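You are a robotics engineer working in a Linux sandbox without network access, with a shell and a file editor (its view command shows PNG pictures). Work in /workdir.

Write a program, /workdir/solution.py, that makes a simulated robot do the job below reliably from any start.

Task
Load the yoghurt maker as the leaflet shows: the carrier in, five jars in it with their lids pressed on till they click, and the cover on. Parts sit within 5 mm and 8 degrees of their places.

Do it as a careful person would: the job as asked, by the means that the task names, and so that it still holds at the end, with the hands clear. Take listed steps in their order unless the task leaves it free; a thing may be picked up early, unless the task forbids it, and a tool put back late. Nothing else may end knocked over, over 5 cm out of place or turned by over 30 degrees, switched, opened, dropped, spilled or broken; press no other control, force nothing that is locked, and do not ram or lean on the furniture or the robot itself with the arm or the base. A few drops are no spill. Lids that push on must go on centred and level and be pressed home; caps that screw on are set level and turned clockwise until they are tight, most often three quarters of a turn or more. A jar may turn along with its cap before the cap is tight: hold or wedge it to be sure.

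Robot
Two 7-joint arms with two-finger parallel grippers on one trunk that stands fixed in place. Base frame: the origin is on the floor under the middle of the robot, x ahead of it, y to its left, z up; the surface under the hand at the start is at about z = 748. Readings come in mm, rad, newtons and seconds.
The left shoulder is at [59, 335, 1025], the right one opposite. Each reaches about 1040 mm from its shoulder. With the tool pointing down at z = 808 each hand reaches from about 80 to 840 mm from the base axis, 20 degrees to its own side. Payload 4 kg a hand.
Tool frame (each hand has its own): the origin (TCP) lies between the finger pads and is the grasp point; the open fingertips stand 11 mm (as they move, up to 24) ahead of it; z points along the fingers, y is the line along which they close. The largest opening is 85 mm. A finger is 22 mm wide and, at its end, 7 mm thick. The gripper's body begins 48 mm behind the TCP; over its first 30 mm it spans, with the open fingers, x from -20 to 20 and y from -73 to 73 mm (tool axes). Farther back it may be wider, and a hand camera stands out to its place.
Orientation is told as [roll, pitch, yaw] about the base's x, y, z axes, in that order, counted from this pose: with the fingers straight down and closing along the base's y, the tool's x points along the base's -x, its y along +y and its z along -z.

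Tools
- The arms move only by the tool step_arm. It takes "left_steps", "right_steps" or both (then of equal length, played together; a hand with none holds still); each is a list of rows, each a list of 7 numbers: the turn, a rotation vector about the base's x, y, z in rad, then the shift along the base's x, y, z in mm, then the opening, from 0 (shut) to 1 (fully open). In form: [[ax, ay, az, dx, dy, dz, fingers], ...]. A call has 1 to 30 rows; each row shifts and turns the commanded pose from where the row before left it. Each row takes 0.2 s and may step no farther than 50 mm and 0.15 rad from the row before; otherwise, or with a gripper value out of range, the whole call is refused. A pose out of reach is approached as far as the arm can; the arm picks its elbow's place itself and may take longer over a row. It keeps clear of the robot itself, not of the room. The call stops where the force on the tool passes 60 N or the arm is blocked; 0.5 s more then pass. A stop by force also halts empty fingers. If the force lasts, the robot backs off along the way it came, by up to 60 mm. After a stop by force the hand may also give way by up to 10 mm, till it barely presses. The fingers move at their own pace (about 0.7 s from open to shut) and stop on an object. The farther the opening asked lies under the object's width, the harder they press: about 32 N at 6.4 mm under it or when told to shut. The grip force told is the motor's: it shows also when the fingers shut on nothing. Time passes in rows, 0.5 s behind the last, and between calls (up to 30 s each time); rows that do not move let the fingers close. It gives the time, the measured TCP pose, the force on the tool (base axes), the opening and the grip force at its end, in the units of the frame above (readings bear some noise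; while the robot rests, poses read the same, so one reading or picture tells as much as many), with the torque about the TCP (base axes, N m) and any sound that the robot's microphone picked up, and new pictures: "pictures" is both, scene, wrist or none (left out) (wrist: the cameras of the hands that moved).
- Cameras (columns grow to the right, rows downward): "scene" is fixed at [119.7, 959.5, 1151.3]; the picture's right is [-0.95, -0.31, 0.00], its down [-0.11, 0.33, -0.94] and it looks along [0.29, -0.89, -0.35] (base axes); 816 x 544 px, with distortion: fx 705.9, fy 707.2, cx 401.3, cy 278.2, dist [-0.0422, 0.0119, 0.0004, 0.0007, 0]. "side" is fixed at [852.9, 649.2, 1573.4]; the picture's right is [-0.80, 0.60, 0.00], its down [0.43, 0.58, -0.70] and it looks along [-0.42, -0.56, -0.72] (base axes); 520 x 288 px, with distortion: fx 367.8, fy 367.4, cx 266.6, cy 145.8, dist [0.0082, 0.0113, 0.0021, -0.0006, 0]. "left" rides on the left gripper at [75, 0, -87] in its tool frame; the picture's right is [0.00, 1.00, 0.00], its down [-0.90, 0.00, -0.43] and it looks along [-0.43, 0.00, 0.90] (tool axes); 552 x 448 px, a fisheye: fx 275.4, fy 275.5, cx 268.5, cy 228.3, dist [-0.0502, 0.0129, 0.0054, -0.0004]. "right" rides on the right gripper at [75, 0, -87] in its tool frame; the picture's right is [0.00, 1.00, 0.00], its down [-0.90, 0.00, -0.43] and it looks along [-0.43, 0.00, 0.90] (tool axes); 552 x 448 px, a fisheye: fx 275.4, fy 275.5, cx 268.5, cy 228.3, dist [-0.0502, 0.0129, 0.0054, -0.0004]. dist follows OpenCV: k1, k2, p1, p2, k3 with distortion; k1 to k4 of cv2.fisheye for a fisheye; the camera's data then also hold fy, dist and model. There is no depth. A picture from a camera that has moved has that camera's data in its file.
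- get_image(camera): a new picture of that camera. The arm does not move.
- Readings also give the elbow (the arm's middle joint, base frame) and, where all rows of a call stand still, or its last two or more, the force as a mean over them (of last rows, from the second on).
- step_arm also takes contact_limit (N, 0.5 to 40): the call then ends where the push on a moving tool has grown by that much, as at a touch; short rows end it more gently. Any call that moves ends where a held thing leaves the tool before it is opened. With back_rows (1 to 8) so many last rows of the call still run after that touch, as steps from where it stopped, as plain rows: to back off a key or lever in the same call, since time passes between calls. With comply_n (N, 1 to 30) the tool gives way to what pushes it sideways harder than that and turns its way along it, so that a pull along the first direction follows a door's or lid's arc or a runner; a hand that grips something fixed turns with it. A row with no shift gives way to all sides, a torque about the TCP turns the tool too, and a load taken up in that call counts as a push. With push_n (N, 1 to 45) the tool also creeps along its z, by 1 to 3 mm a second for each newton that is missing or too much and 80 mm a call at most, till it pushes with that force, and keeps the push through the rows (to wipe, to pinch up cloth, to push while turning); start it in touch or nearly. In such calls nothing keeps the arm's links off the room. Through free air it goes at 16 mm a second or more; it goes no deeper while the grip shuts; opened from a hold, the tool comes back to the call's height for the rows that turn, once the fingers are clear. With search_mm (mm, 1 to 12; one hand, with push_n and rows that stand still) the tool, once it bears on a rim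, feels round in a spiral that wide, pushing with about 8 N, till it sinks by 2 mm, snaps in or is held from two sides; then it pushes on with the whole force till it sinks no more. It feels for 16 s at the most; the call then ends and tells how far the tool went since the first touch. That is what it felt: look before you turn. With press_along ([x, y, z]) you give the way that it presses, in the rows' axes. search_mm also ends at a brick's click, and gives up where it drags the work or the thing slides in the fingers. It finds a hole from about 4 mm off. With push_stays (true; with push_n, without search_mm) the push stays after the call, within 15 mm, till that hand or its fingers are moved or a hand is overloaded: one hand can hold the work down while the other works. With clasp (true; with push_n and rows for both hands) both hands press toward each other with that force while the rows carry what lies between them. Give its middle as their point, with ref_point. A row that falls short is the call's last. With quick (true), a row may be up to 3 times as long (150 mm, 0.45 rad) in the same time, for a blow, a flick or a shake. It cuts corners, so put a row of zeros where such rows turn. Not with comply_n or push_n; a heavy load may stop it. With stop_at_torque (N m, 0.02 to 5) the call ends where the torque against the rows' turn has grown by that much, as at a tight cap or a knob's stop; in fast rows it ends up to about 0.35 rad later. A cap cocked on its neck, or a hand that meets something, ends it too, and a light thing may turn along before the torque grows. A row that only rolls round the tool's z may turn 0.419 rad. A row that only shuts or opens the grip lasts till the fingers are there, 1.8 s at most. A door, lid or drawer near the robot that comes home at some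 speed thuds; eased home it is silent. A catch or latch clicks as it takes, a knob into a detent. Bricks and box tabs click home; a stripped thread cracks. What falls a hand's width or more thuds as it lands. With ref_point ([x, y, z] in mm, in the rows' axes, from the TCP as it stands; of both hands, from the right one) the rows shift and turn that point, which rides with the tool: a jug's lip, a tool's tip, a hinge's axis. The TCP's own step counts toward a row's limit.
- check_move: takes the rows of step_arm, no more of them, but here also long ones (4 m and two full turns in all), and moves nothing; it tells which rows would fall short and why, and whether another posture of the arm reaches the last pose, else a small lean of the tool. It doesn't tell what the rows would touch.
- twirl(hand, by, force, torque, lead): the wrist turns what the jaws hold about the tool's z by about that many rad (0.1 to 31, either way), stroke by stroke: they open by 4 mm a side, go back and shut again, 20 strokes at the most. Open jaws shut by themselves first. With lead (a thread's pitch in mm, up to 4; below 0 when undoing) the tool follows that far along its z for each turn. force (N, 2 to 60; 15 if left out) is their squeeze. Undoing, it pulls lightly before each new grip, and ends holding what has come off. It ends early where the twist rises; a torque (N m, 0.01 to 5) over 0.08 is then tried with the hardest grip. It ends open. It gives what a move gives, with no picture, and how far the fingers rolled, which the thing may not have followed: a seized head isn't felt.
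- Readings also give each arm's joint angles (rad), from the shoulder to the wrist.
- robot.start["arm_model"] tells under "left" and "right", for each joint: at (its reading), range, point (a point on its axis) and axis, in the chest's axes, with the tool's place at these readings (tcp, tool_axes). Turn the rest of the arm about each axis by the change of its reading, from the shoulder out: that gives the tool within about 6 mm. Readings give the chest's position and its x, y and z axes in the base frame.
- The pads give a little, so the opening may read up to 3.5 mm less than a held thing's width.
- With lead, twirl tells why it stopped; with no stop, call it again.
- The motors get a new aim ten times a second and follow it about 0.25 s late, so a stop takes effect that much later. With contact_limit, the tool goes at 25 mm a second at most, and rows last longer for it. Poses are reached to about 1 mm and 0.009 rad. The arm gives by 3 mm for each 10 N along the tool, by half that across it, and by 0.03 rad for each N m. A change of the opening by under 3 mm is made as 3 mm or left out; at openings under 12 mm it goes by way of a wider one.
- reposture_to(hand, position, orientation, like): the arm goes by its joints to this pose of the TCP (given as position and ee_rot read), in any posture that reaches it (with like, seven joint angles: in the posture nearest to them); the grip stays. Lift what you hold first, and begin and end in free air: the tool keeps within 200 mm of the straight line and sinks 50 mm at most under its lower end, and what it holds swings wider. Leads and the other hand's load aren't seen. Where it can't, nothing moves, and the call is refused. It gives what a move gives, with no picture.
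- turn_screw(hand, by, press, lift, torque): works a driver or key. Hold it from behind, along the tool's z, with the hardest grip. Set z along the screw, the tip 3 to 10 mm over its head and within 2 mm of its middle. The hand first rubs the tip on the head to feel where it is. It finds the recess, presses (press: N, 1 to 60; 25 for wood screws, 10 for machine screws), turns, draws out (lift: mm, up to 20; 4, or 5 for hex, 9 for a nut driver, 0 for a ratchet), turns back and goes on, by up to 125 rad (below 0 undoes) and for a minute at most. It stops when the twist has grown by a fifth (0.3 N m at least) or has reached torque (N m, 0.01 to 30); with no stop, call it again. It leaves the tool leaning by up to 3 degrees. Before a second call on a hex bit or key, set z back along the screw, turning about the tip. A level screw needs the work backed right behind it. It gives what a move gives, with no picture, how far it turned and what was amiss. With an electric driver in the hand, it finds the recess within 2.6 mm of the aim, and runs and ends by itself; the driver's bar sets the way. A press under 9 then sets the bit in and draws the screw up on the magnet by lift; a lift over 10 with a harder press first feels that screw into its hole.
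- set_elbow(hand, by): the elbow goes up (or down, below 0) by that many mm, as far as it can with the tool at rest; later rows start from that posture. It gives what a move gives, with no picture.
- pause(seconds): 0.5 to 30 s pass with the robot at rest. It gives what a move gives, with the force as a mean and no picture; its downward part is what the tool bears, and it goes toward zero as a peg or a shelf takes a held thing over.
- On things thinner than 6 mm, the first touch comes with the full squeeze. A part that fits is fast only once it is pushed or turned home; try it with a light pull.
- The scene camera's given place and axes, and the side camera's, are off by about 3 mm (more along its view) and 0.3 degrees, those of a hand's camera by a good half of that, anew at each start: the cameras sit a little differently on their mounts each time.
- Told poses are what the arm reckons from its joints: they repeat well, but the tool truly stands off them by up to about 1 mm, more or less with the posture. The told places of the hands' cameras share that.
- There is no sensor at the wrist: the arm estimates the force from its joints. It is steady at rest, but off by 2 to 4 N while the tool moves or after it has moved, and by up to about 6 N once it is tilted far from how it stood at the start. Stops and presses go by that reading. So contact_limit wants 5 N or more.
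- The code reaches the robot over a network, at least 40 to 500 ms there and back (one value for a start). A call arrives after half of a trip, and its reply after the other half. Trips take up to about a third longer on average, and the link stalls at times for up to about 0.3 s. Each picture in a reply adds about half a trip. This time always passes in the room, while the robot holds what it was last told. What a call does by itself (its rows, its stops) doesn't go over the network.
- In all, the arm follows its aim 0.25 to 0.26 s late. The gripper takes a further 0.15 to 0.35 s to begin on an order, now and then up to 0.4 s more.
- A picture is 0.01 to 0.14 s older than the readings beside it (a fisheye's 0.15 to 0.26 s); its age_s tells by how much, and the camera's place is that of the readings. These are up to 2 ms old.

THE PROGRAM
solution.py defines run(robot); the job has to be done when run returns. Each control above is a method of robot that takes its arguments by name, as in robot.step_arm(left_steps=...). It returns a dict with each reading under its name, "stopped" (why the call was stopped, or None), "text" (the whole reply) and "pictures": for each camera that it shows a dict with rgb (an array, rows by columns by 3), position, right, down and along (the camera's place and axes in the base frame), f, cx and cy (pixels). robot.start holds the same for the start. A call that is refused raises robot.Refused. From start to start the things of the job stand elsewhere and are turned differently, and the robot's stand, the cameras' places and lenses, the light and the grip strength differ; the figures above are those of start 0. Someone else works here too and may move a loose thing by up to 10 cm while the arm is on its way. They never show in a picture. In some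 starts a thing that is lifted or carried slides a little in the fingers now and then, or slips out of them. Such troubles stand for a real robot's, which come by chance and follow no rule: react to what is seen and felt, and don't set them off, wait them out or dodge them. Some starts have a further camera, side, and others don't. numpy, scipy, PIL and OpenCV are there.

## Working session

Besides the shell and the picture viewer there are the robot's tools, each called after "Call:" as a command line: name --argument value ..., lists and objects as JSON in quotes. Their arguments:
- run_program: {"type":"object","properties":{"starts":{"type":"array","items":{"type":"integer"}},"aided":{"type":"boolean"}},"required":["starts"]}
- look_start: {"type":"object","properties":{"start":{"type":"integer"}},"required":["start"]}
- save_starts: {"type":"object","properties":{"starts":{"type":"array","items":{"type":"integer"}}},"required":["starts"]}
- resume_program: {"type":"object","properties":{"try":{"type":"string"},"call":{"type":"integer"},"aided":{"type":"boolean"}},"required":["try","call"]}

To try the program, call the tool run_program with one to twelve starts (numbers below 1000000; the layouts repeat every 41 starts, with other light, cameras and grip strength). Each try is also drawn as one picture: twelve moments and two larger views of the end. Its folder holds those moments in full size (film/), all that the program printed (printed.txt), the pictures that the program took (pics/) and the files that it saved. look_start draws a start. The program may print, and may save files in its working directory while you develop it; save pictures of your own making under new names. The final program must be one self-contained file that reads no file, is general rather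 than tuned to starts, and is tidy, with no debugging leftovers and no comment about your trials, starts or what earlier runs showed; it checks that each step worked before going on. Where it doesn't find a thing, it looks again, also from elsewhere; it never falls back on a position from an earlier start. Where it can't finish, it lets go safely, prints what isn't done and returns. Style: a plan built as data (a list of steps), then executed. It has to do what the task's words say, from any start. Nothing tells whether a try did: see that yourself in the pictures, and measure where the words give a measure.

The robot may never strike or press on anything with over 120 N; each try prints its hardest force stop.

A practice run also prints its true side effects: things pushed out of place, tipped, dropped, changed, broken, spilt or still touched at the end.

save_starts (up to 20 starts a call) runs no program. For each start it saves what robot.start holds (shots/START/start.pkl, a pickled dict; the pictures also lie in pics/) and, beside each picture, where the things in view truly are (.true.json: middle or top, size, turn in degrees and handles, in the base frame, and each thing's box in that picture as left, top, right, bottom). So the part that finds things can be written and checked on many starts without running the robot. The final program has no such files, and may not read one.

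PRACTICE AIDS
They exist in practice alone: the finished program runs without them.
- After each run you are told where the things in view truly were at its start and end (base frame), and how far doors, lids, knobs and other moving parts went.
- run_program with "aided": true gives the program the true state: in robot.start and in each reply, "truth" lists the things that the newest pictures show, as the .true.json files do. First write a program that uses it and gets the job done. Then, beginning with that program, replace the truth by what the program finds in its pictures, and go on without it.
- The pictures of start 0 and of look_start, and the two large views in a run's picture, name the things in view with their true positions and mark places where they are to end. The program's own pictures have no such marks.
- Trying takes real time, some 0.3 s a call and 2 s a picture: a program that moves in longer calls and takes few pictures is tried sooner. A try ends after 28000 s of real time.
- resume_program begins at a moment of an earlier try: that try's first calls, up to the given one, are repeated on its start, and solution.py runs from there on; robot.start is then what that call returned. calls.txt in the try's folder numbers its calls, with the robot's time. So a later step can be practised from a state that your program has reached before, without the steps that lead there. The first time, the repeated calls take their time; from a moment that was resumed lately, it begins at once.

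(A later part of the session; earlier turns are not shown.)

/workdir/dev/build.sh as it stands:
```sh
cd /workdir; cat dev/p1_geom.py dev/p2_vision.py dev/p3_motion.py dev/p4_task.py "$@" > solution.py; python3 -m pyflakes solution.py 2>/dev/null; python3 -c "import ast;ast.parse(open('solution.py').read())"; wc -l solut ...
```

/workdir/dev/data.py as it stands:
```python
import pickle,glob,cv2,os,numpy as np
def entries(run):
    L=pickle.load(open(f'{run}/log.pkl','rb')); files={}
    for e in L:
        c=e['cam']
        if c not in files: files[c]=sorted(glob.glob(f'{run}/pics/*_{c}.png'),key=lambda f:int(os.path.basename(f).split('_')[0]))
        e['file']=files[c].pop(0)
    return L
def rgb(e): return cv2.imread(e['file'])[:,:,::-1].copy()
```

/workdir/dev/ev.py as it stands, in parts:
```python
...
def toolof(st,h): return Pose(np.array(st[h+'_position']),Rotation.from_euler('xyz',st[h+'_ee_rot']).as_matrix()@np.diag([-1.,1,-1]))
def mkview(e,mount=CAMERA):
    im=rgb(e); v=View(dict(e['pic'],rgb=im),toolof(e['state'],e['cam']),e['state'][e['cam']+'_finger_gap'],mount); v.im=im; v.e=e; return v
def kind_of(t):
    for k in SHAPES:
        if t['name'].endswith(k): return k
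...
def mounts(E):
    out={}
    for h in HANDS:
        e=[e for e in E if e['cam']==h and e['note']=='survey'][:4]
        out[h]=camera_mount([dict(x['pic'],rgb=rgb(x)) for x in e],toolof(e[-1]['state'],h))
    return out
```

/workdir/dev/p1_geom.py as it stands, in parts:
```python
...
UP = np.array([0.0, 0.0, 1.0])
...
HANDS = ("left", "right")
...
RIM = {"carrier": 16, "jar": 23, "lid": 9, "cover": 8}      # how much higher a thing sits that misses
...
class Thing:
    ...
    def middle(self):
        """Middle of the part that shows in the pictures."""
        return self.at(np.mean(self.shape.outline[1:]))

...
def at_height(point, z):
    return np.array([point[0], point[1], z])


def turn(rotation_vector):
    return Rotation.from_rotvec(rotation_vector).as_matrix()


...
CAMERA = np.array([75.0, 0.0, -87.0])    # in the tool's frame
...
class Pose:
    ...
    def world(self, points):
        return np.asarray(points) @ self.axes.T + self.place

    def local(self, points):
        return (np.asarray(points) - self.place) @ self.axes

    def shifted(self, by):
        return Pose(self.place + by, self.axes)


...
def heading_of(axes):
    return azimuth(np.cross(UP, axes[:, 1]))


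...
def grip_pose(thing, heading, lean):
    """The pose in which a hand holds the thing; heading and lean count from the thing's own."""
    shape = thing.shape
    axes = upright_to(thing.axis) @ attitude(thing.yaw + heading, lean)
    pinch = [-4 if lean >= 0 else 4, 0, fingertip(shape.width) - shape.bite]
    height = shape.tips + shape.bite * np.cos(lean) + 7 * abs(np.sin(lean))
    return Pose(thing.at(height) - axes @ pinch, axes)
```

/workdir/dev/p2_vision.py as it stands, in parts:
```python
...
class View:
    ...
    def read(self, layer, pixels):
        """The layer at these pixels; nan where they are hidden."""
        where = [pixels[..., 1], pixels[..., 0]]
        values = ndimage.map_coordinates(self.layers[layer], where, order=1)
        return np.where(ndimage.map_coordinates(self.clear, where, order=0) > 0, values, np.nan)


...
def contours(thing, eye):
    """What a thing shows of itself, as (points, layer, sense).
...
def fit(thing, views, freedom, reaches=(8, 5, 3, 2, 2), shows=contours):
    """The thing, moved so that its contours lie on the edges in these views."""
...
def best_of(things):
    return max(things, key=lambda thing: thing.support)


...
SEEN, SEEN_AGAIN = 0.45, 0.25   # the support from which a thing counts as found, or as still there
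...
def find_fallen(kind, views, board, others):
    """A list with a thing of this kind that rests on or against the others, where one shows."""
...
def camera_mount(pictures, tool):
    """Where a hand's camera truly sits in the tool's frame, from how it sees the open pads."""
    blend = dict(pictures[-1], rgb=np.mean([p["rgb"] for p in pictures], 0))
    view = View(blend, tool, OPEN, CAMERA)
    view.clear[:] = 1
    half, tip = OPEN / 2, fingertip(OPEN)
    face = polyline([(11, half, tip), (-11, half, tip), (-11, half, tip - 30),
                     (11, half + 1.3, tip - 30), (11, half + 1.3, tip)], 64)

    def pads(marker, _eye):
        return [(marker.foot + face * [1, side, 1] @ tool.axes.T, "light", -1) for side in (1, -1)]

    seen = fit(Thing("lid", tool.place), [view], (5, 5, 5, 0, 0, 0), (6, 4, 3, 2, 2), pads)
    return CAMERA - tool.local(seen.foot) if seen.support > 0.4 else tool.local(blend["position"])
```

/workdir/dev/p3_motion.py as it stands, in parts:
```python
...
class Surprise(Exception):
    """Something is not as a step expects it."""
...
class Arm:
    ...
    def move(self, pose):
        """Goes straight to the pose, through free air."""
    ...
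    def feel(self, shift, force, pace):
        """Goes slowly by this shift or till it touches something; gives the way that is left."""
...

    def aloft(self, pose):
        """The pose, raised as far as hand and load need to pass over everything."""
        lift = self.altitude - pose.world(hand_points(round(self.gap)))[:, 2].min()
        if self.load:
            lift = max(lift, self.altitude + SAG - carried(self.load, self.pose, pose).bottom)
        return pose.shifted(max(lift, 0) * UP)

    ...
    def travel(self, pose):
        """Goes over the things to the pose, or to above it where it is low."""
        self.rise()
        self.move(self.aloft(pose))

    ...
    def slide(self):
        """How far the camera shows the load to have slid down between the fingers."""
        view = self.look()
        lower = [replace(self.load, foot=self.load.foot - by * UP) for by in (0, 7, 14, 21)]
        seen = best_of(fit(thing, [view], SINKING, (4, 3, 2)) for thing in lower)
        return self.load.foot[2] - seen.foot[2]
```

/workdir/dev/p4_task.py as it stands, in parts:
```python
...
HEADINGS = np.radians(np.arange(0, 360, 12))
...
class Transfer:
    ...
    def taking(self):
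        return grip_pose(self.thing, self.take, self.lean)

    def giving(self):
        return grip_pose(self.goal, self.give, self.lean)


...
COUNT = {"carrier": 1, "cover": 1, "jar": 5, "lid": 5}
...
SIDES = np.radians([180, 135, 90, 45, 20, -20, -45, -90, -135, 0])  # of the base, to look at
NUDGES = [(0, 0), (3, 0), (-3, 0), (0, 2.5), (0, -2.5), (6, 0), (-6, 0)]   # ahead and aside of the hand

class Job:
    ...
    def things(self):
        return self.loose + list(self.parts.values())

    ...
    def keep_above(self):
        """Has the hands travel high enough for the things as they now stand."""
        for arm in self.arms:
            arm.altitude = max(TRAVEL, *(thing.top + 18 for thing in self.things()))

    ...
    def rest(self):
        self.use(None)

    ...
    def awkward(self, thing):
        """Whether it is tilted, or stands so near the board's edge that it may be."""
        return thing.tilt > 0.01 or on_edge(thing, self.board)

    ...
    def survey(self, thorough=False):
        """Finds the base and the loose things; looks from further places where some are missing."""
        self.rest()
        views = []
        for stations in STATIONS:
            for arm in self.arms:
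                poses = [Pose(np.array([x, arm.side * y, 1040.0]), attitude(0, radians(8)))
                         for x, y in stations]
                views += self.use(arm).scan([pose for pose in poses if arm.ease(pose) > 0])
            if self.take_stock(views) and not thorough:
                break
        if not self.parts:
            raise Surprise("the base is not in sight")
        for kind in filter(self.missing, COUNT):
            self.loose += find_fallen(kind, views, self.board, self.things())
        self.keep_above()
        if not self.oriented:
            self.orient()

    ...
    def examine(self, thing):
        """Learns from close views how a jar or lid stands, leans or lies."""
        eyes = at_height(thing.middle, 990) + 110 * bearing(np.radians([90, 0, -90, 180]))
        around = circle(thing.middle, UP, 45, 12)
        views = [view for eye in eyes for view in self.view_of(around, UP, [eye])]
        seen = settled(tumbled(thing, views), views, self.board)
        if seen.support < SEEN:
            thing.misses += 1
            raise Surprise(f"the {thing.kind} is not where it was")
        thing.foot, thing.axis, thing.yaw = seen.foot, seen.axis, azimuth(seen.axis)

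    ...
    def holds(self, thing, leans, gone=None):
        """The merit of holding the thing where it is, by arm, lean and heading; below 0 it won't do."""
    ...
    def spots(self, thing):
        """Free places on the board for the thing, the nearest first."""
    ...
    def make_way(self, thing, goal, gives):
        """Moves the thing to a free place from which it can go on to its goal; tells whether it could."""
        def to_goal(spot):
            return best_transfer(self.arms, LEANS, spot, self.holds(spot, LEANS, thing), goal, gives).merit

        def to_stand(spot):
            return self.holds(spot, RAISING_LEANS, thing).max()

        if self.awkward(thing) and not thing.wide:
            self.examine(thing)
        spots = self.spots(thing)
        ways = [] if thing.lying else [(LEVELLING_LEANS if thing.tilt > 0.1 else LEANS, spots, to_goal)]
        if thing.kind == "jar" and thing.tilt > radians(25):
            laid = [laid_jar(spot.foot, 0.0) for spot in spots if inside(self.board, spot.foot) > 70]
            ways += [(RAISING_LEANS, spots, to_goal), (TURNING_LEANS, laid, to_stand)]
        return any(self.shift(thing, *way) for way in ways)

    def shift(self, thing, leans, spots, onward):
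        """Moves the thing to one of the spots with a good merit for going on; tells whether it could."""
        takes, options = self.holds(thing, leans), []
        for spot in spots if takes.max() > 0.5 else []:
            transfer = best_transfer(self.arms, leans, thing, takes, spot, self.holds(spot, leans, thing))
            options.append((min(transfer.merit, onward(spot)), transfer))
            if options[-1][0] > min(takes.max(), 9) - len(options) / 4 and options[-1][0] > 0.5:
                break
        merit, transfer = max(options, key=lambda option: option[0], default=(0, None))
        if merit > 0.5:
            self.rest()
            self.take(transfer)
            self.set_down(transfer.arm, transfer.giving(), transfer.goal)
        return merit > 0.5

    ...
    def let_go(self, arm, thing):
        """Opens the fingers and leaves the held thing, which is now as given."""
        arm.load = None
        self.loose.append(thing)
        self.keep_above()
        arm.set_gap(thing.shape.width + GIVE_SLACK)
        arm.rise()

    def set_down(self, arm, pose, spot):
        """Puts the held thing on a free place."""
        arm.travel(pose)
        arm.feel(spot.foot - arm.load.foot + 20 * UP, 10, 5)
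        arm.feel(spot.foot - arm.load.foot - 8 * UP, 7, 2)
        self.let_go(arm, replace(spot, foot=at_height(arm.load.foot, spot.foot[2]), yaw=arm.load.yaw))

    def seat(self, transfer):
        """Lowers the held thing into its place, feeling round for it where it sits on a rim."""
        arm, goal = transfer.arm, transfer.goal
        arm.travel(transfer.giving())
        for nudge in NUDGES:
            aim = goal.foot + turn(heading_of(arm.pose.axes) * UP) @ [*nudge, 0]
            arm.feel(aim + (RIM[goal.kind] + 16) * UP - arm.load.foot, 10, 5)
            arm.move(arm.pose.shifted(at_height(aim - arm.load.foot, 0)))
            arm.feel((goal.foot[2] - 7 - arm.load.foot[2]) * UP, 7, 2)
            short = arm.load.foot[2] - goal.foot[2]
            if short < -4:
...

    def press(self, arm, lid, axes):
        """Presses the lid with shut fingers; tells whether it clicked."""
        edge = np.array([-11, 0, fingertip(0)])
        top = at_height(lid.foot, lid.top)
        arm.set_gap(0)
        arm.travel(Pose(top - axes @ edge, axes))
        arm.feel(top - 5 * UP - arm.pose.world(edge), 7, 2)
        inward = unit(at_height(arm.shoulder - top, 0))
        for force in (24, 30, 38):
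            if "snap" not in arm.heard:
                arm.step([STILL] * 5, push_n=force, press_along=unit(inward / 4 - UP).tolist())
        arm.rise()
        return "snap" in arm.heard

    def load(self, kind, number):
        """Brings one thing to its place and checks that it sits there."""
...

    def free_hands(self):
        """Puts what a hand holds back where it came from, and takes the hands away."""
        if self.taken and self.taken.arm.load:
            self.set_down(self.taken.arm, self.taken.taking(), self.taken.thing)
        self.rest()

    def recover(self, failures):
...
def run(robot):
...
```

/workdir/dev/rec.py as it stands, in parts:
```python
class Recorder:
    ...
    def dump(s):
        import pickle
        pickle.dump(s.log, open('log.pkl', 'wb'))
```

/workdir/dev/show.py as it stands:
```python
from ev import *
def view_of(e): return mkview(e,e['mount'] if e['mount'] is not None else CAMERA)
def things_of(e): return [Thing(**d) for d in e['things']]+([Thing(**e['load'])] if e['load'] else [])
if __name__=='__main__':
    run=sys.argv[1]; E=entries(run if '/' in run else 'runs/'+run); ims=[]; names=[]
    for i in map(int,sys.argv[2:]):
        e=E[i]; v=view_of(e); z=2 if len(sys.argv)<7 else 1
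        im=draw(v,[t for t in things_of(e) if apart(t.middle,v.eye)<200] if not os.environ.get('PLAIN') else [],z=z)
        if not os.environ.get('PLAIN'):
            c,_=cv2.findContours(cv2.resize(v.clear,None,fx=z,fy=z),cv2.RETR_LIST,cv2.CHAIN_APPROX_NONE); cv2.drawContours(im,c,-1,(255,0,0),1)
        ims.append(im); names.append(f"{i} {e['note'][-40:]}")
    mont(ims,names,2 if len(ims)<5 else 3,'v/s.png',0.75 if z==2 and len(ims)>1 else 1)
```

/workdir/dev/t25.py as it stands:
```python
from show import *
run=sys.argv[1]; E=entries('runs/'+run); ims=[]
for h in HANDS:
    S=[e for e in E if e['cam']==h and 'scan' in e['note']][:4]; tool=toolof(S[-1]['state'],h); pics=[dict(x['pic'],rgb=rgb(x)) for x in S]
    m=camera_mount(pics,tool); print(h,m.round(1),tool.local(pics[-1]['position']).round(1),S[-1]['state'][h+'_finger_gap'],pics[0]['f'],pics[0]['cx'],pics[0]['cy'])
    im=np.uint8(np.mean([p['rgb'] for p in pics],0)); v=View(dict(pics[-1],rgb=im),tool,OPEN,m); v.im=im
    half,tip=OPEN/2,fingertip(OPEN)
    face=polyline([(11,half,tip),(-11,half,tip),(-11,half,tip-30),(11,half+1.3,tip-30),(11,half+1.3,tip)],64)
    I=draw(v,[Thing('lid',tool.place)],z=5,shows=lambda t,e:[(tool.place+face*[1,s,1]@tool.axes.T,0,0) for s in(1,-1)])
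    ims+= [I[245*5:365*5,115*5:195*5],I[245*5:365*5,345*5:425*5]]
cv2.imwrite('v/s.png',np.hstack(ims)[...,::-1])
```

View /workdir/v/s.png

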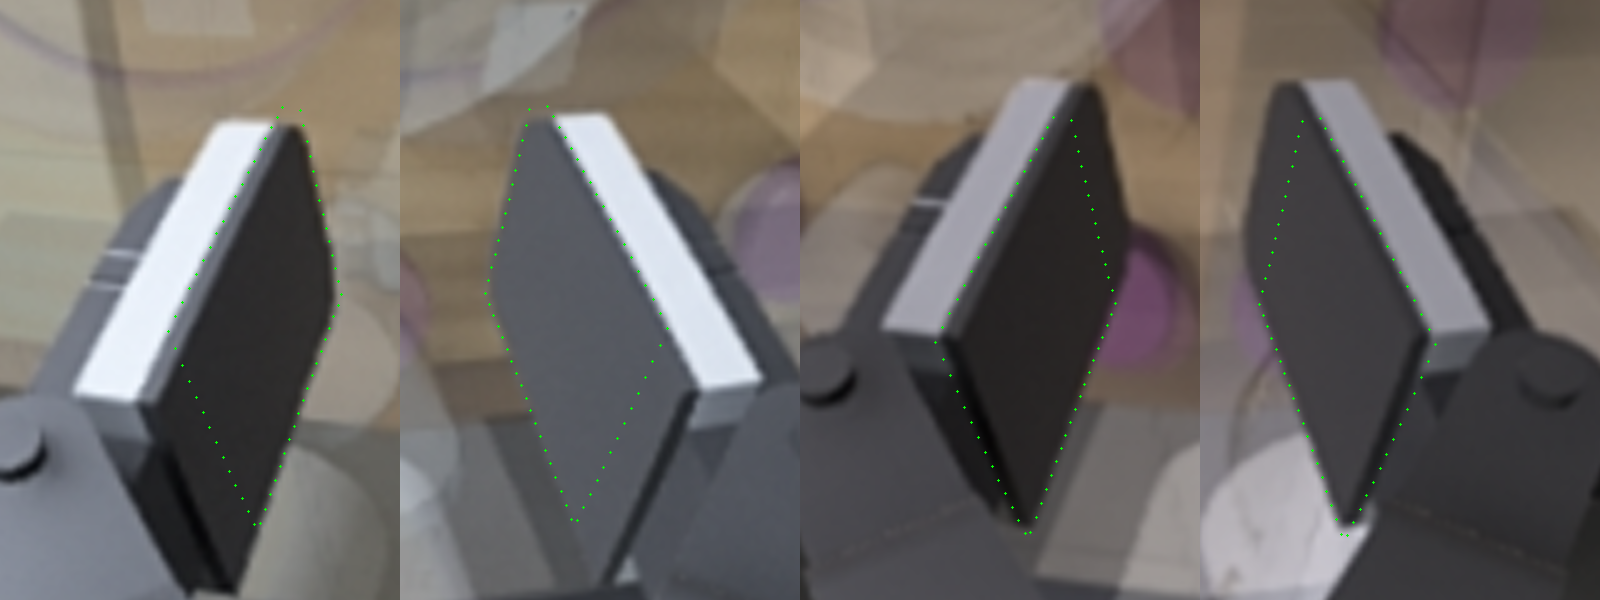

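```bash
cd /workdir && cat > dev/t26.py <<'EOF'
# true camera mounts, from the true places of lids and carrier
from show import *
import glob
from multiprocessing import Pool
def true_mount(E,h):
    out=[]
    for e in E:
        if e['cam']!=h or not e['note'].endswith(('take/look/picture','look_down/look/picture')): continue
        v=mkview(e,CAMERA); T=[]
        for t in e['truth']:
            k=kind_of(t)
            if k in('lid','carrier') and t['tilt']==0 and t['centre'][2]<790:
                x=Thing(k,np.array([*t['centre'][:2],760. if t['centre'][2]>760 else 748.]),yaw=radians(t['yaw']-90))
                if np.linalg.norm(x.foot-v.eye)<300 and v.shows(x.middle[None])[0]: T.append(x)
        if not any(t.kind=='carrier' for t in T) and len(T)<3: continue
        def shows(m,eye): return [c for t in T for c in contours(replace(t,foot=t.foot+m.foot),eye)]
        r=best_of(fit(Thing('lid',np.array([0,0,z])),[v],(30,30,30,0,0,0),shows=shows) for z in(-5.,0.,5.))
        if r.support>.5: out.append(CAMERA-r.foot@v.tool.axes)
    return np.median(out,0) if out else np.full(3,np.nan),len(out)
def one(run):
    E=entries(run); R=[]
    for h in HANDS:
        S=[e for e in E if e['cam']==h and 'scan' in e['note']][:4]; tool=toolof(S[-1]['state'],h); pics=[dict(x['pic'],rgb=rgb(x)) for x in S]
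        m,n=true_mount(E,h); R.append(dict(run=run[5:],h=h,true=m,n=n,tool=(tool.place,tool.axes),pic=dict(pics[-1],rgb=np.mean([p['rgb'] for p in pics],0).astype(np.float16))))
    return R
if __name__=='__main__':
    pickle.dump(sum(Pool(2).map(one,sorted(glob.glob('runs/01[1256]_*'))),[]),open('dev/mounts.pkl','wb'))
EOF
cat > dev/t27.py <<'EOF'
from ev import *
D=[d for d in pickle.load(open('dev/mounts.pkl','rb')) if d['n']>=2]
R=[]
for d in D:
    tool=Pose(*d['tool']); m=camera_mount([d['pic']],tool); R.append([*(m-d['true']),*(tool.local(d['pic']['position'])-d['true']),*(d['true']-CAMERA)])
    if np.abs(R[-1][:3]).max()>3: print(d['run'],d['h'],d['n'],np.round(R[-1],1))
R=np.array(R); print(len(R),'mean',R.mean(0).round(1),'sd',R.std(0).round(1),'max',np.abs(R).max(0).round(1))
EOF
export OMP_NUM_THREADS=1 OPENBLAS_NUM_THREADS=1; time python3 dev/t26.py; python3 dev/t27.py
```

```text
016_start115 right 10 [ 0.3  0.4  8.8  1.2 -0.7  5.5 -0.8  0.3 -5.2]
59 mean [-0.5 -0.1  0.2  0.  -0.3 -0.1  0.1  0.1 -0.3] sd [0.6 0.7 1.2 1.2 1.4 2.1 1.1 1.3 1.9] max [2.5 2.7 8.8 3.  4.9 5.5 2.4 4.6 5.2]
real	0m24.805s
user	0m41.756s
sys	0m1.866s
```

```bash
cd /workdir && python3 - <<'EOF'
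p='dev/p2_vision.py'; s=open(p).read()
a='''    seen = fit(Thing("lid", tool.place), [view], (5, 5, 5, 0, 0, 0), (6, 4, 3, 2, 2), pads)
'''
b='''    markers = [Thing("lid", tool.world(offset)) for offset in product((-3, 0, 3), (-3, 0, 3), (-5, 0, 5))]
    seen = best_of(fit(marker, [view], (5, 5, 5, 0, 0, 0), (5, 3, 2, 2), pads) for marker in markers)
'''
assert a in s; open(p,'w').write(s.replace(a,b))
EOF
export OMP_NUM_THREADS=1 OPENBLAS_NUM_THREADS=1; time python3 dev/t27.py; python3 dev/t25.py 016_start115
```

```text
011_start6 right 2 [-0.4  0.3  8.  -0.1  1.   0.4  0.4 -1.4 -0.7]
011_start8 right 2 [ 0.5 -0.2  8.7  0.5 -0.3  1.1 -0.5  0.3 -1. ]
012_start17 left 2 [-0.7  0.2  9.   0.3  0.   0.8  0.6 -0.3 -1.5]
012_start18 left 2 [-1.  -0.1  8.9  0.2  0.3 -1.1  1.1 -1.3 -0.1]
015_start72 left 2 [ 0.4  0.3  8.3  3.  -2.5 -1.3 -2.1  1.4  0. ]
016_start115 right 10 [ 0.3  0.4  8.8  1.2 -0.7  5.5 -0.8  0.3 -5.2]
59 mean [-0.5 -0.1  1.   0.  -0.3 -0.1  0.1  0.1 -0.3] sd [0.6 0.7 2.6 1.2 1.4 2.1 1.1 1.3 1.9] max [2.5 2.7 9.  3.  4.9 5.5 2.4 4.6 5.2]
left [ 73.7  -1.8 -84.1] [ 74.3  -0.2 -88.2] 85.2 275.4 268.5 228.3
right [ 74.4   0.6 -83.5] [ 75.4  -0.4 -86.7] 85.2 275.4 268.5 228.3
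real	0m9.103s
user	0m8.765s
sys	0m0.336s
```

View /workdir/v/s.png

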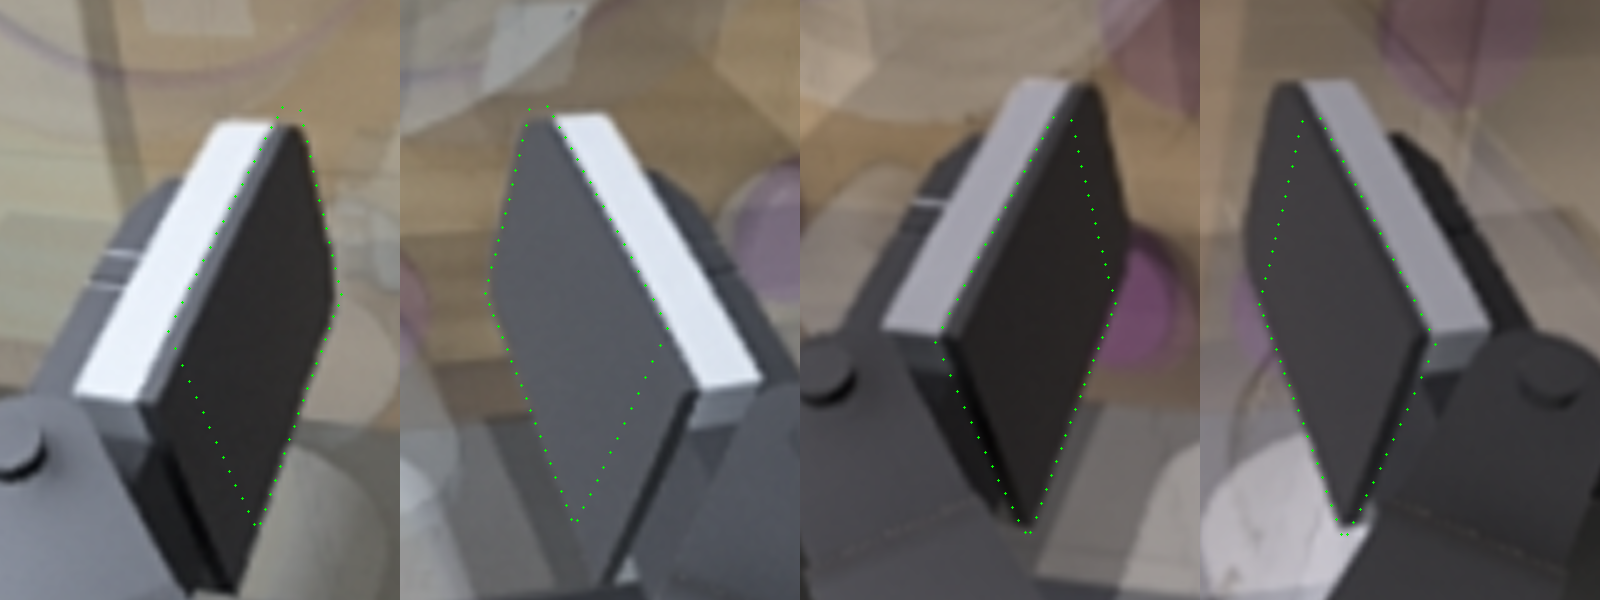

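```bash
cd /workdir && export OMP_NUM_THREADS=1 OPENBLAS_NUM_THREADS=1; for L in 37 38 39; do sed -i -E "s/tip - [0-9.]+\),$/tip - $L),/; s/\(11, half \+ 1.3, tip - [0-9.]+\)/(11, half + 1.3, tip - $L)/" dev/p2_vision.py; echo $L; python3 dev/t27.py; done; grep -n "face = " -A2 dev/p2_vision.py
```

```text
37
59 mean [-0.5 -0.1  1.   0.  -0.3 -0.1  0.1  0.1 -0.3] sd [0.6 0.7 0.5 1.2 1.4 2.1 1.1 1.3 1.9] max [2.5 2.7 2.5 3.  4.9 5.5 2.4 4.6 5.2]
38
59 mean [-0.5 -0.1  0.3  0.  -0.3 -0.1  0.1  0.1 -0.3] sd [0.6 0.7 0.4 1.2 1.4 2.1 1.1 1.3 1.9] max [2.5 2.7 1.7 3.  4.9 5.5 2.4 4.6 5.2]
39
59 mean [-0.5 -0.1 -0.2  0.  -0.3 -0.1  0.1  0.1 -0.3] sd [0.6 0.7 0.4 1.2 1.4 2.1 1.1 1.3 1.9] max [2.5 2.7 1.2 3.  4.9 5.5 2.4 4.6 5.2]
415:    face = polyline([(11, half, tip), (-11, half, tip), (-11, half, tip - 39),
416-                     (11, half + 1.3, tip - 39), (11, half + 1.3, tip)], 64)
417-
```

```bash
cd /workdir && sed -i -E "s/tip - 39\)/tip - 38.5)/" dev/p2_vision.py && python3 - <<'EOF'
def sub(path, pairs):
    s=open(path).read()
    for a,b in pairs:
        assert s.count(a)==1,(path,a,s.count(a))
        s=s.replace(a,b)
    open(path,'w').write(s)
p='dev/p4_task.py'; s=open(p).read()
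a=s.index('    def set_down(self'); b=s.index('    def press(self')
s=s[:a]+'''    def set_down(self, arm, pose, spot):
        """Puts the held thing on this place; tells whether it was free."""
        arm.travel(pose)
        free = arm.lower(spot.foot, 12)
        if free:
            self.let_go(arm, replace(spot, foot=at_height(arm.load.foot, spot.foot[2]), yaw=arm.load.yaw))
        return free

    def seat(self, transfer):
        """Lowers the held thing into its place, feeling round for it where it sits on a rim."""
        arm, goal, pose = transfer.arm, transfer.goal, transfer.giving()
        arm.travel(pose)
        aims = goal.foot + NUDGES @ turn(heading_of(pose.axes) * UP).T
        if not any(arm.lower(aim, RIM[goal.kind]) for aim in aims):
            raise Surprise(f"the {goal.kind} does not go into its place")

'''+s[b:]
open(p,'w').write(s)
sub(p,[
("NUDGES = [(0, 0), (3, 0), (-3, 0), (0, 2.5), (0, -2.5), (6, 0), (-6, 0)]   # ahead and aside of the hand",
 "NUDGES = np.array([(0, 0, 0), (3, 0, 0), (-3, 0, 0), (0, 2.5, 0), (0, -2.5, 0), (6, 0, 0), (-6, 0, 0)])"),
('''            self.set_down(transfer.arm, transfer.giving(), transfer.goal)
''','''            if not self.set_down(transfer.arm, transfer.giving(), transfer.goal):
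                raise Surprise(f"something is in the way of the {thing.kind}")
'''),
('''    def free_hands(self):
        """Puts what a hand holds back where it came from, and takes the hands away."""
        if self.taken and self.taken.arm.load:
            self.set_down(self.taken.arm, self.taken.taking(), self.taken.thing)
        self.rest()
''','''    def ways_back(self, transfer):
        """Poses and places to put the held thing down: where it came from, then free places."""
        yield transfer.taking(), transfer.thing
        for spot in self.spots(transfer.thing)[::3]:
            merits = self.holds(spot, [transfer.lean])[self.arms.index(transfer.arm), 0]
            if merits.max() > 2:
                yield grip_pose(spot, HEADINGS[merits.argmax()], transfer.lean), spot

    def free_hands(self):
        """Puts down what a hand holds, and takes the hands away."""
        if self.taken and self.taken.arm.load:
            if not any(self.set_down(self.taken.arm, *way) for way in self.ways_back(self.taken)):
                raise Surprise(f"there is no place to put the {self.taken.thing.kind} down")
        self.rest()
'''),
('''        for kind in filter(self.missing, COUNT):
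            self.loose += find_fallen(kind, views, self.board, self.things())
        self.keep_above()
''','''        fallen = [thing for kind in filter(self.missing, COUNT)
                  for thing in find_fallen(kind, views, self.board, self.things())]
        self.loose += fallen
        self.keep_above()
        for thing in fallen:
            with suppress(Surprise):
                self.examine(thing)
'''),
('''        """Learns from close views how a jar or lid stands, leans or lies."""
''','''        """Learns from close views how a jar or lid stands, leans or lies, or that it is not there."""
        if thing.wide:
            return
'''),
('''        if seen.support < SEEN:
            thing.misses += 1
''','''        if seen.support < SEEN:
            self.loose.remove(thing)
'''),
("if self.awkward(thing) and not thing.wide:","if self.awkward(thing):"),
])
sub('dev/p3_motion.py',[
('''    def aloft(self, pose):
''','''    def lower(self, foot, rim):
        """Lowers the load onto this place; tells whether it is borne there, and not a rim higher."""
        self.feel(foot + (rim + 16) * UP - self.load.foot, 10, 5)
        self.move(self.pose.shifted(at_height(foot - self.load.foot, 0)))
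        self.feel((foot[2] - 10 - self.load.foot[2]) * UP, 7, 2)
        short = self.load.foot[2] - foot[2]
        if short > -7 and (short < rim / 2 or short - self.slide() < rim / 2):
            return True
        self.move(self.pose.shifted(8 * UP))
        return False

    def aloft(self, pose):
'''),
])
EOF
for r in 25 26 29 115; do grep -v "    #" runs/016_start$r/dev.txt | grep -B1 "take: the [jl]\|load: the" | cut -c1-130; done; grep -h "let go at" -B12 runs/01[1256]_*/dev.txt | grep -A12 "^ set_down" | grep "let go" | awk '{print $6}' | tr -d ']' | sort -n | tr '\n' ' '
```

```text
  fit confirm<take jar pic19 s0.02 moved [-3.0 1.2 0.0] err [-8.8 -65.2 0.0] tilt 0/0
  !! take: the jar is not where it was
  fit confirm<take lid pic47 s0.00 moved [0.0 0.0 0.0] err [-58.3 -49.3 0.5] tilt 0/0
  !! take: the lid is not where it was
  fit confirm<take jar pic34 s0.00 moved [0.0 0.0 0.0] err [-61.1 -7.5 5.8] tilt 15/0
  !! take: the jar is not where it was
758.7 759.1 759.6 759.7 759.7 759.7 759.8 759.8 759.8 759.8 759.9 759.9 759.9 759.9 759.9 759.9 759.9 759.9 759.9 760.0 760.0 760.0 760.0 760.0 760.0 760.0 760.0 760.0 760.0 760.0 760.0 760.0 760.1 760.1 760.1 760.1 760.1 760.1 760.1 760.1 760.1 760.1 760.1 760.1 760.1 760.1 760.1 760.1 760.2 760.2 760.2 760.2 760.2 760.2 760.2 760.2 760.2 760.2 760.2 760.3 760.3 760.3 760.3 760.3 760.3 760.3 760.3 760.4 760.4 760.4 760.4 760.4 760.4 760.4 760.4 760.5 760.5 760.5 760.5 760.5 760.7 760.7 760.8 760.8 760.8 760.8 760.9 760.9 760.9 760.9 761.0 761.2 761.2 761.3 761.4 761.4 761.4 761.5 761.6 761.6 761.8 762.0 762.2 762.3 762.5 763.3 766.7 767.3 769.2 772.8 817.1 
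```

```bash
cd /workdir && for f in runs/01[1-6]_*/dev.txt; do grep -v "    #" $f | awk -v f=$f '/^ take/{t=$0} /^ set_down/{s=1;next} /let go at/{ if(s){z=$NF; sub("]","",z); if(z+0>763||z+0<757) print f, t, z}; s=0} /^ seat/{s=0}'; done | sed 's/runs.//; s/.dev.txt//; s/merit.*from/from/' | cut -c1-130; grep "fit confirm" runs/016_start115/dev.txt | tail -14 | head -5 | cut -c1-120;  grep -v "    #" runs/016_start115/dev.txt | grep -B3 "!!.*lid" | cut -c1-130 | head -6
```

```text
011_start10  take jar left lean 10 take -61 give 49 from [347 454 760] to [588 129 782] 772.8
011_start6  take jar left lean 18 take 48 give -60 from [471 419 760] to [623 178 782] 766.7
013_start23  take jar left lean -90 take 33 give -99 from [401 389 787] to [354 186 787] 791.8
013_start30  take jar left lean -90 take 12 give -87 from [383 218 787] to [352 78 787] 787.3
014_start33  take jar left lean 10 take -72 give -48 from [381 340 760] to [427 363 760] 763.8
015_start39  take jar left lean 62 take 108 give 24 from [341 454 775] to [415 126 760] 769.2
015_start72  take jar left lean 62 take 62 give -36 from [511 514 775] to [529 428 760] 767.3
016_start115  take jar left lean 62 take 61 give 36 from [449 513 775] to [469 183 760] 763.3
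016_start80  take jar left lean 18 take 96 give -84 from [329 329 760] to [376 308 760] 817.1
  fit confirm<take lid pic143 s0.27 moved [-0.6 -0.3 0.0] err [3.8 -0.9 0.5] tilt 0/0
  fit confirm<load lid pic144 s0.47 moved [0.1 2.3 0.0] err [2.8 2.8 -0.5] tilt 0/0
  fit confirm<load jar pic145 s0.68 moved [1.6 -0.1 0.0] err [1.2 -1.1 0.0] tilt 0/0
  fit confirm<take lid pic146 s0.47 moved [-2.6 3.5 0.0] err [0.6 2.6 0.5] tilt 0/0
  fit confirm<take lid pic147 s0.33 moved [0.8 -0.3 0.0] err [1.4 2.3 0.5] tilt 0/0
  fit confirm<load lid pic148 s0.34 moved [-0.8 0.2 0.0] err [1.3 -1.9 -0.5] tilt 0/0
 press
STEP lid 5 pressed on #550
  !! examine: the lid is not where it was
```

```bash
cd /workdir && sed -i 's/free = arm.lower(spot.foot, 12)/free = arm.lower(spot.foot, 24)/' dev/p4_task.py && sh dev/build.sh dev/dbg.py && OMP_NUM_THREADS=1 python3 dev/t27.py
```

```text
1383 solution.py
59 mean [-0.5 -0.1  0.   0.  -0.3 -0.1  0.1  0.1 -0.3] sd [0.6 0.7 0.4 1.2 1.4 2.1 1.1 1.3 1.9] max [2.5 2.7 1.4 3.  4.9 5.5 2.4 4.6 5.2]
```

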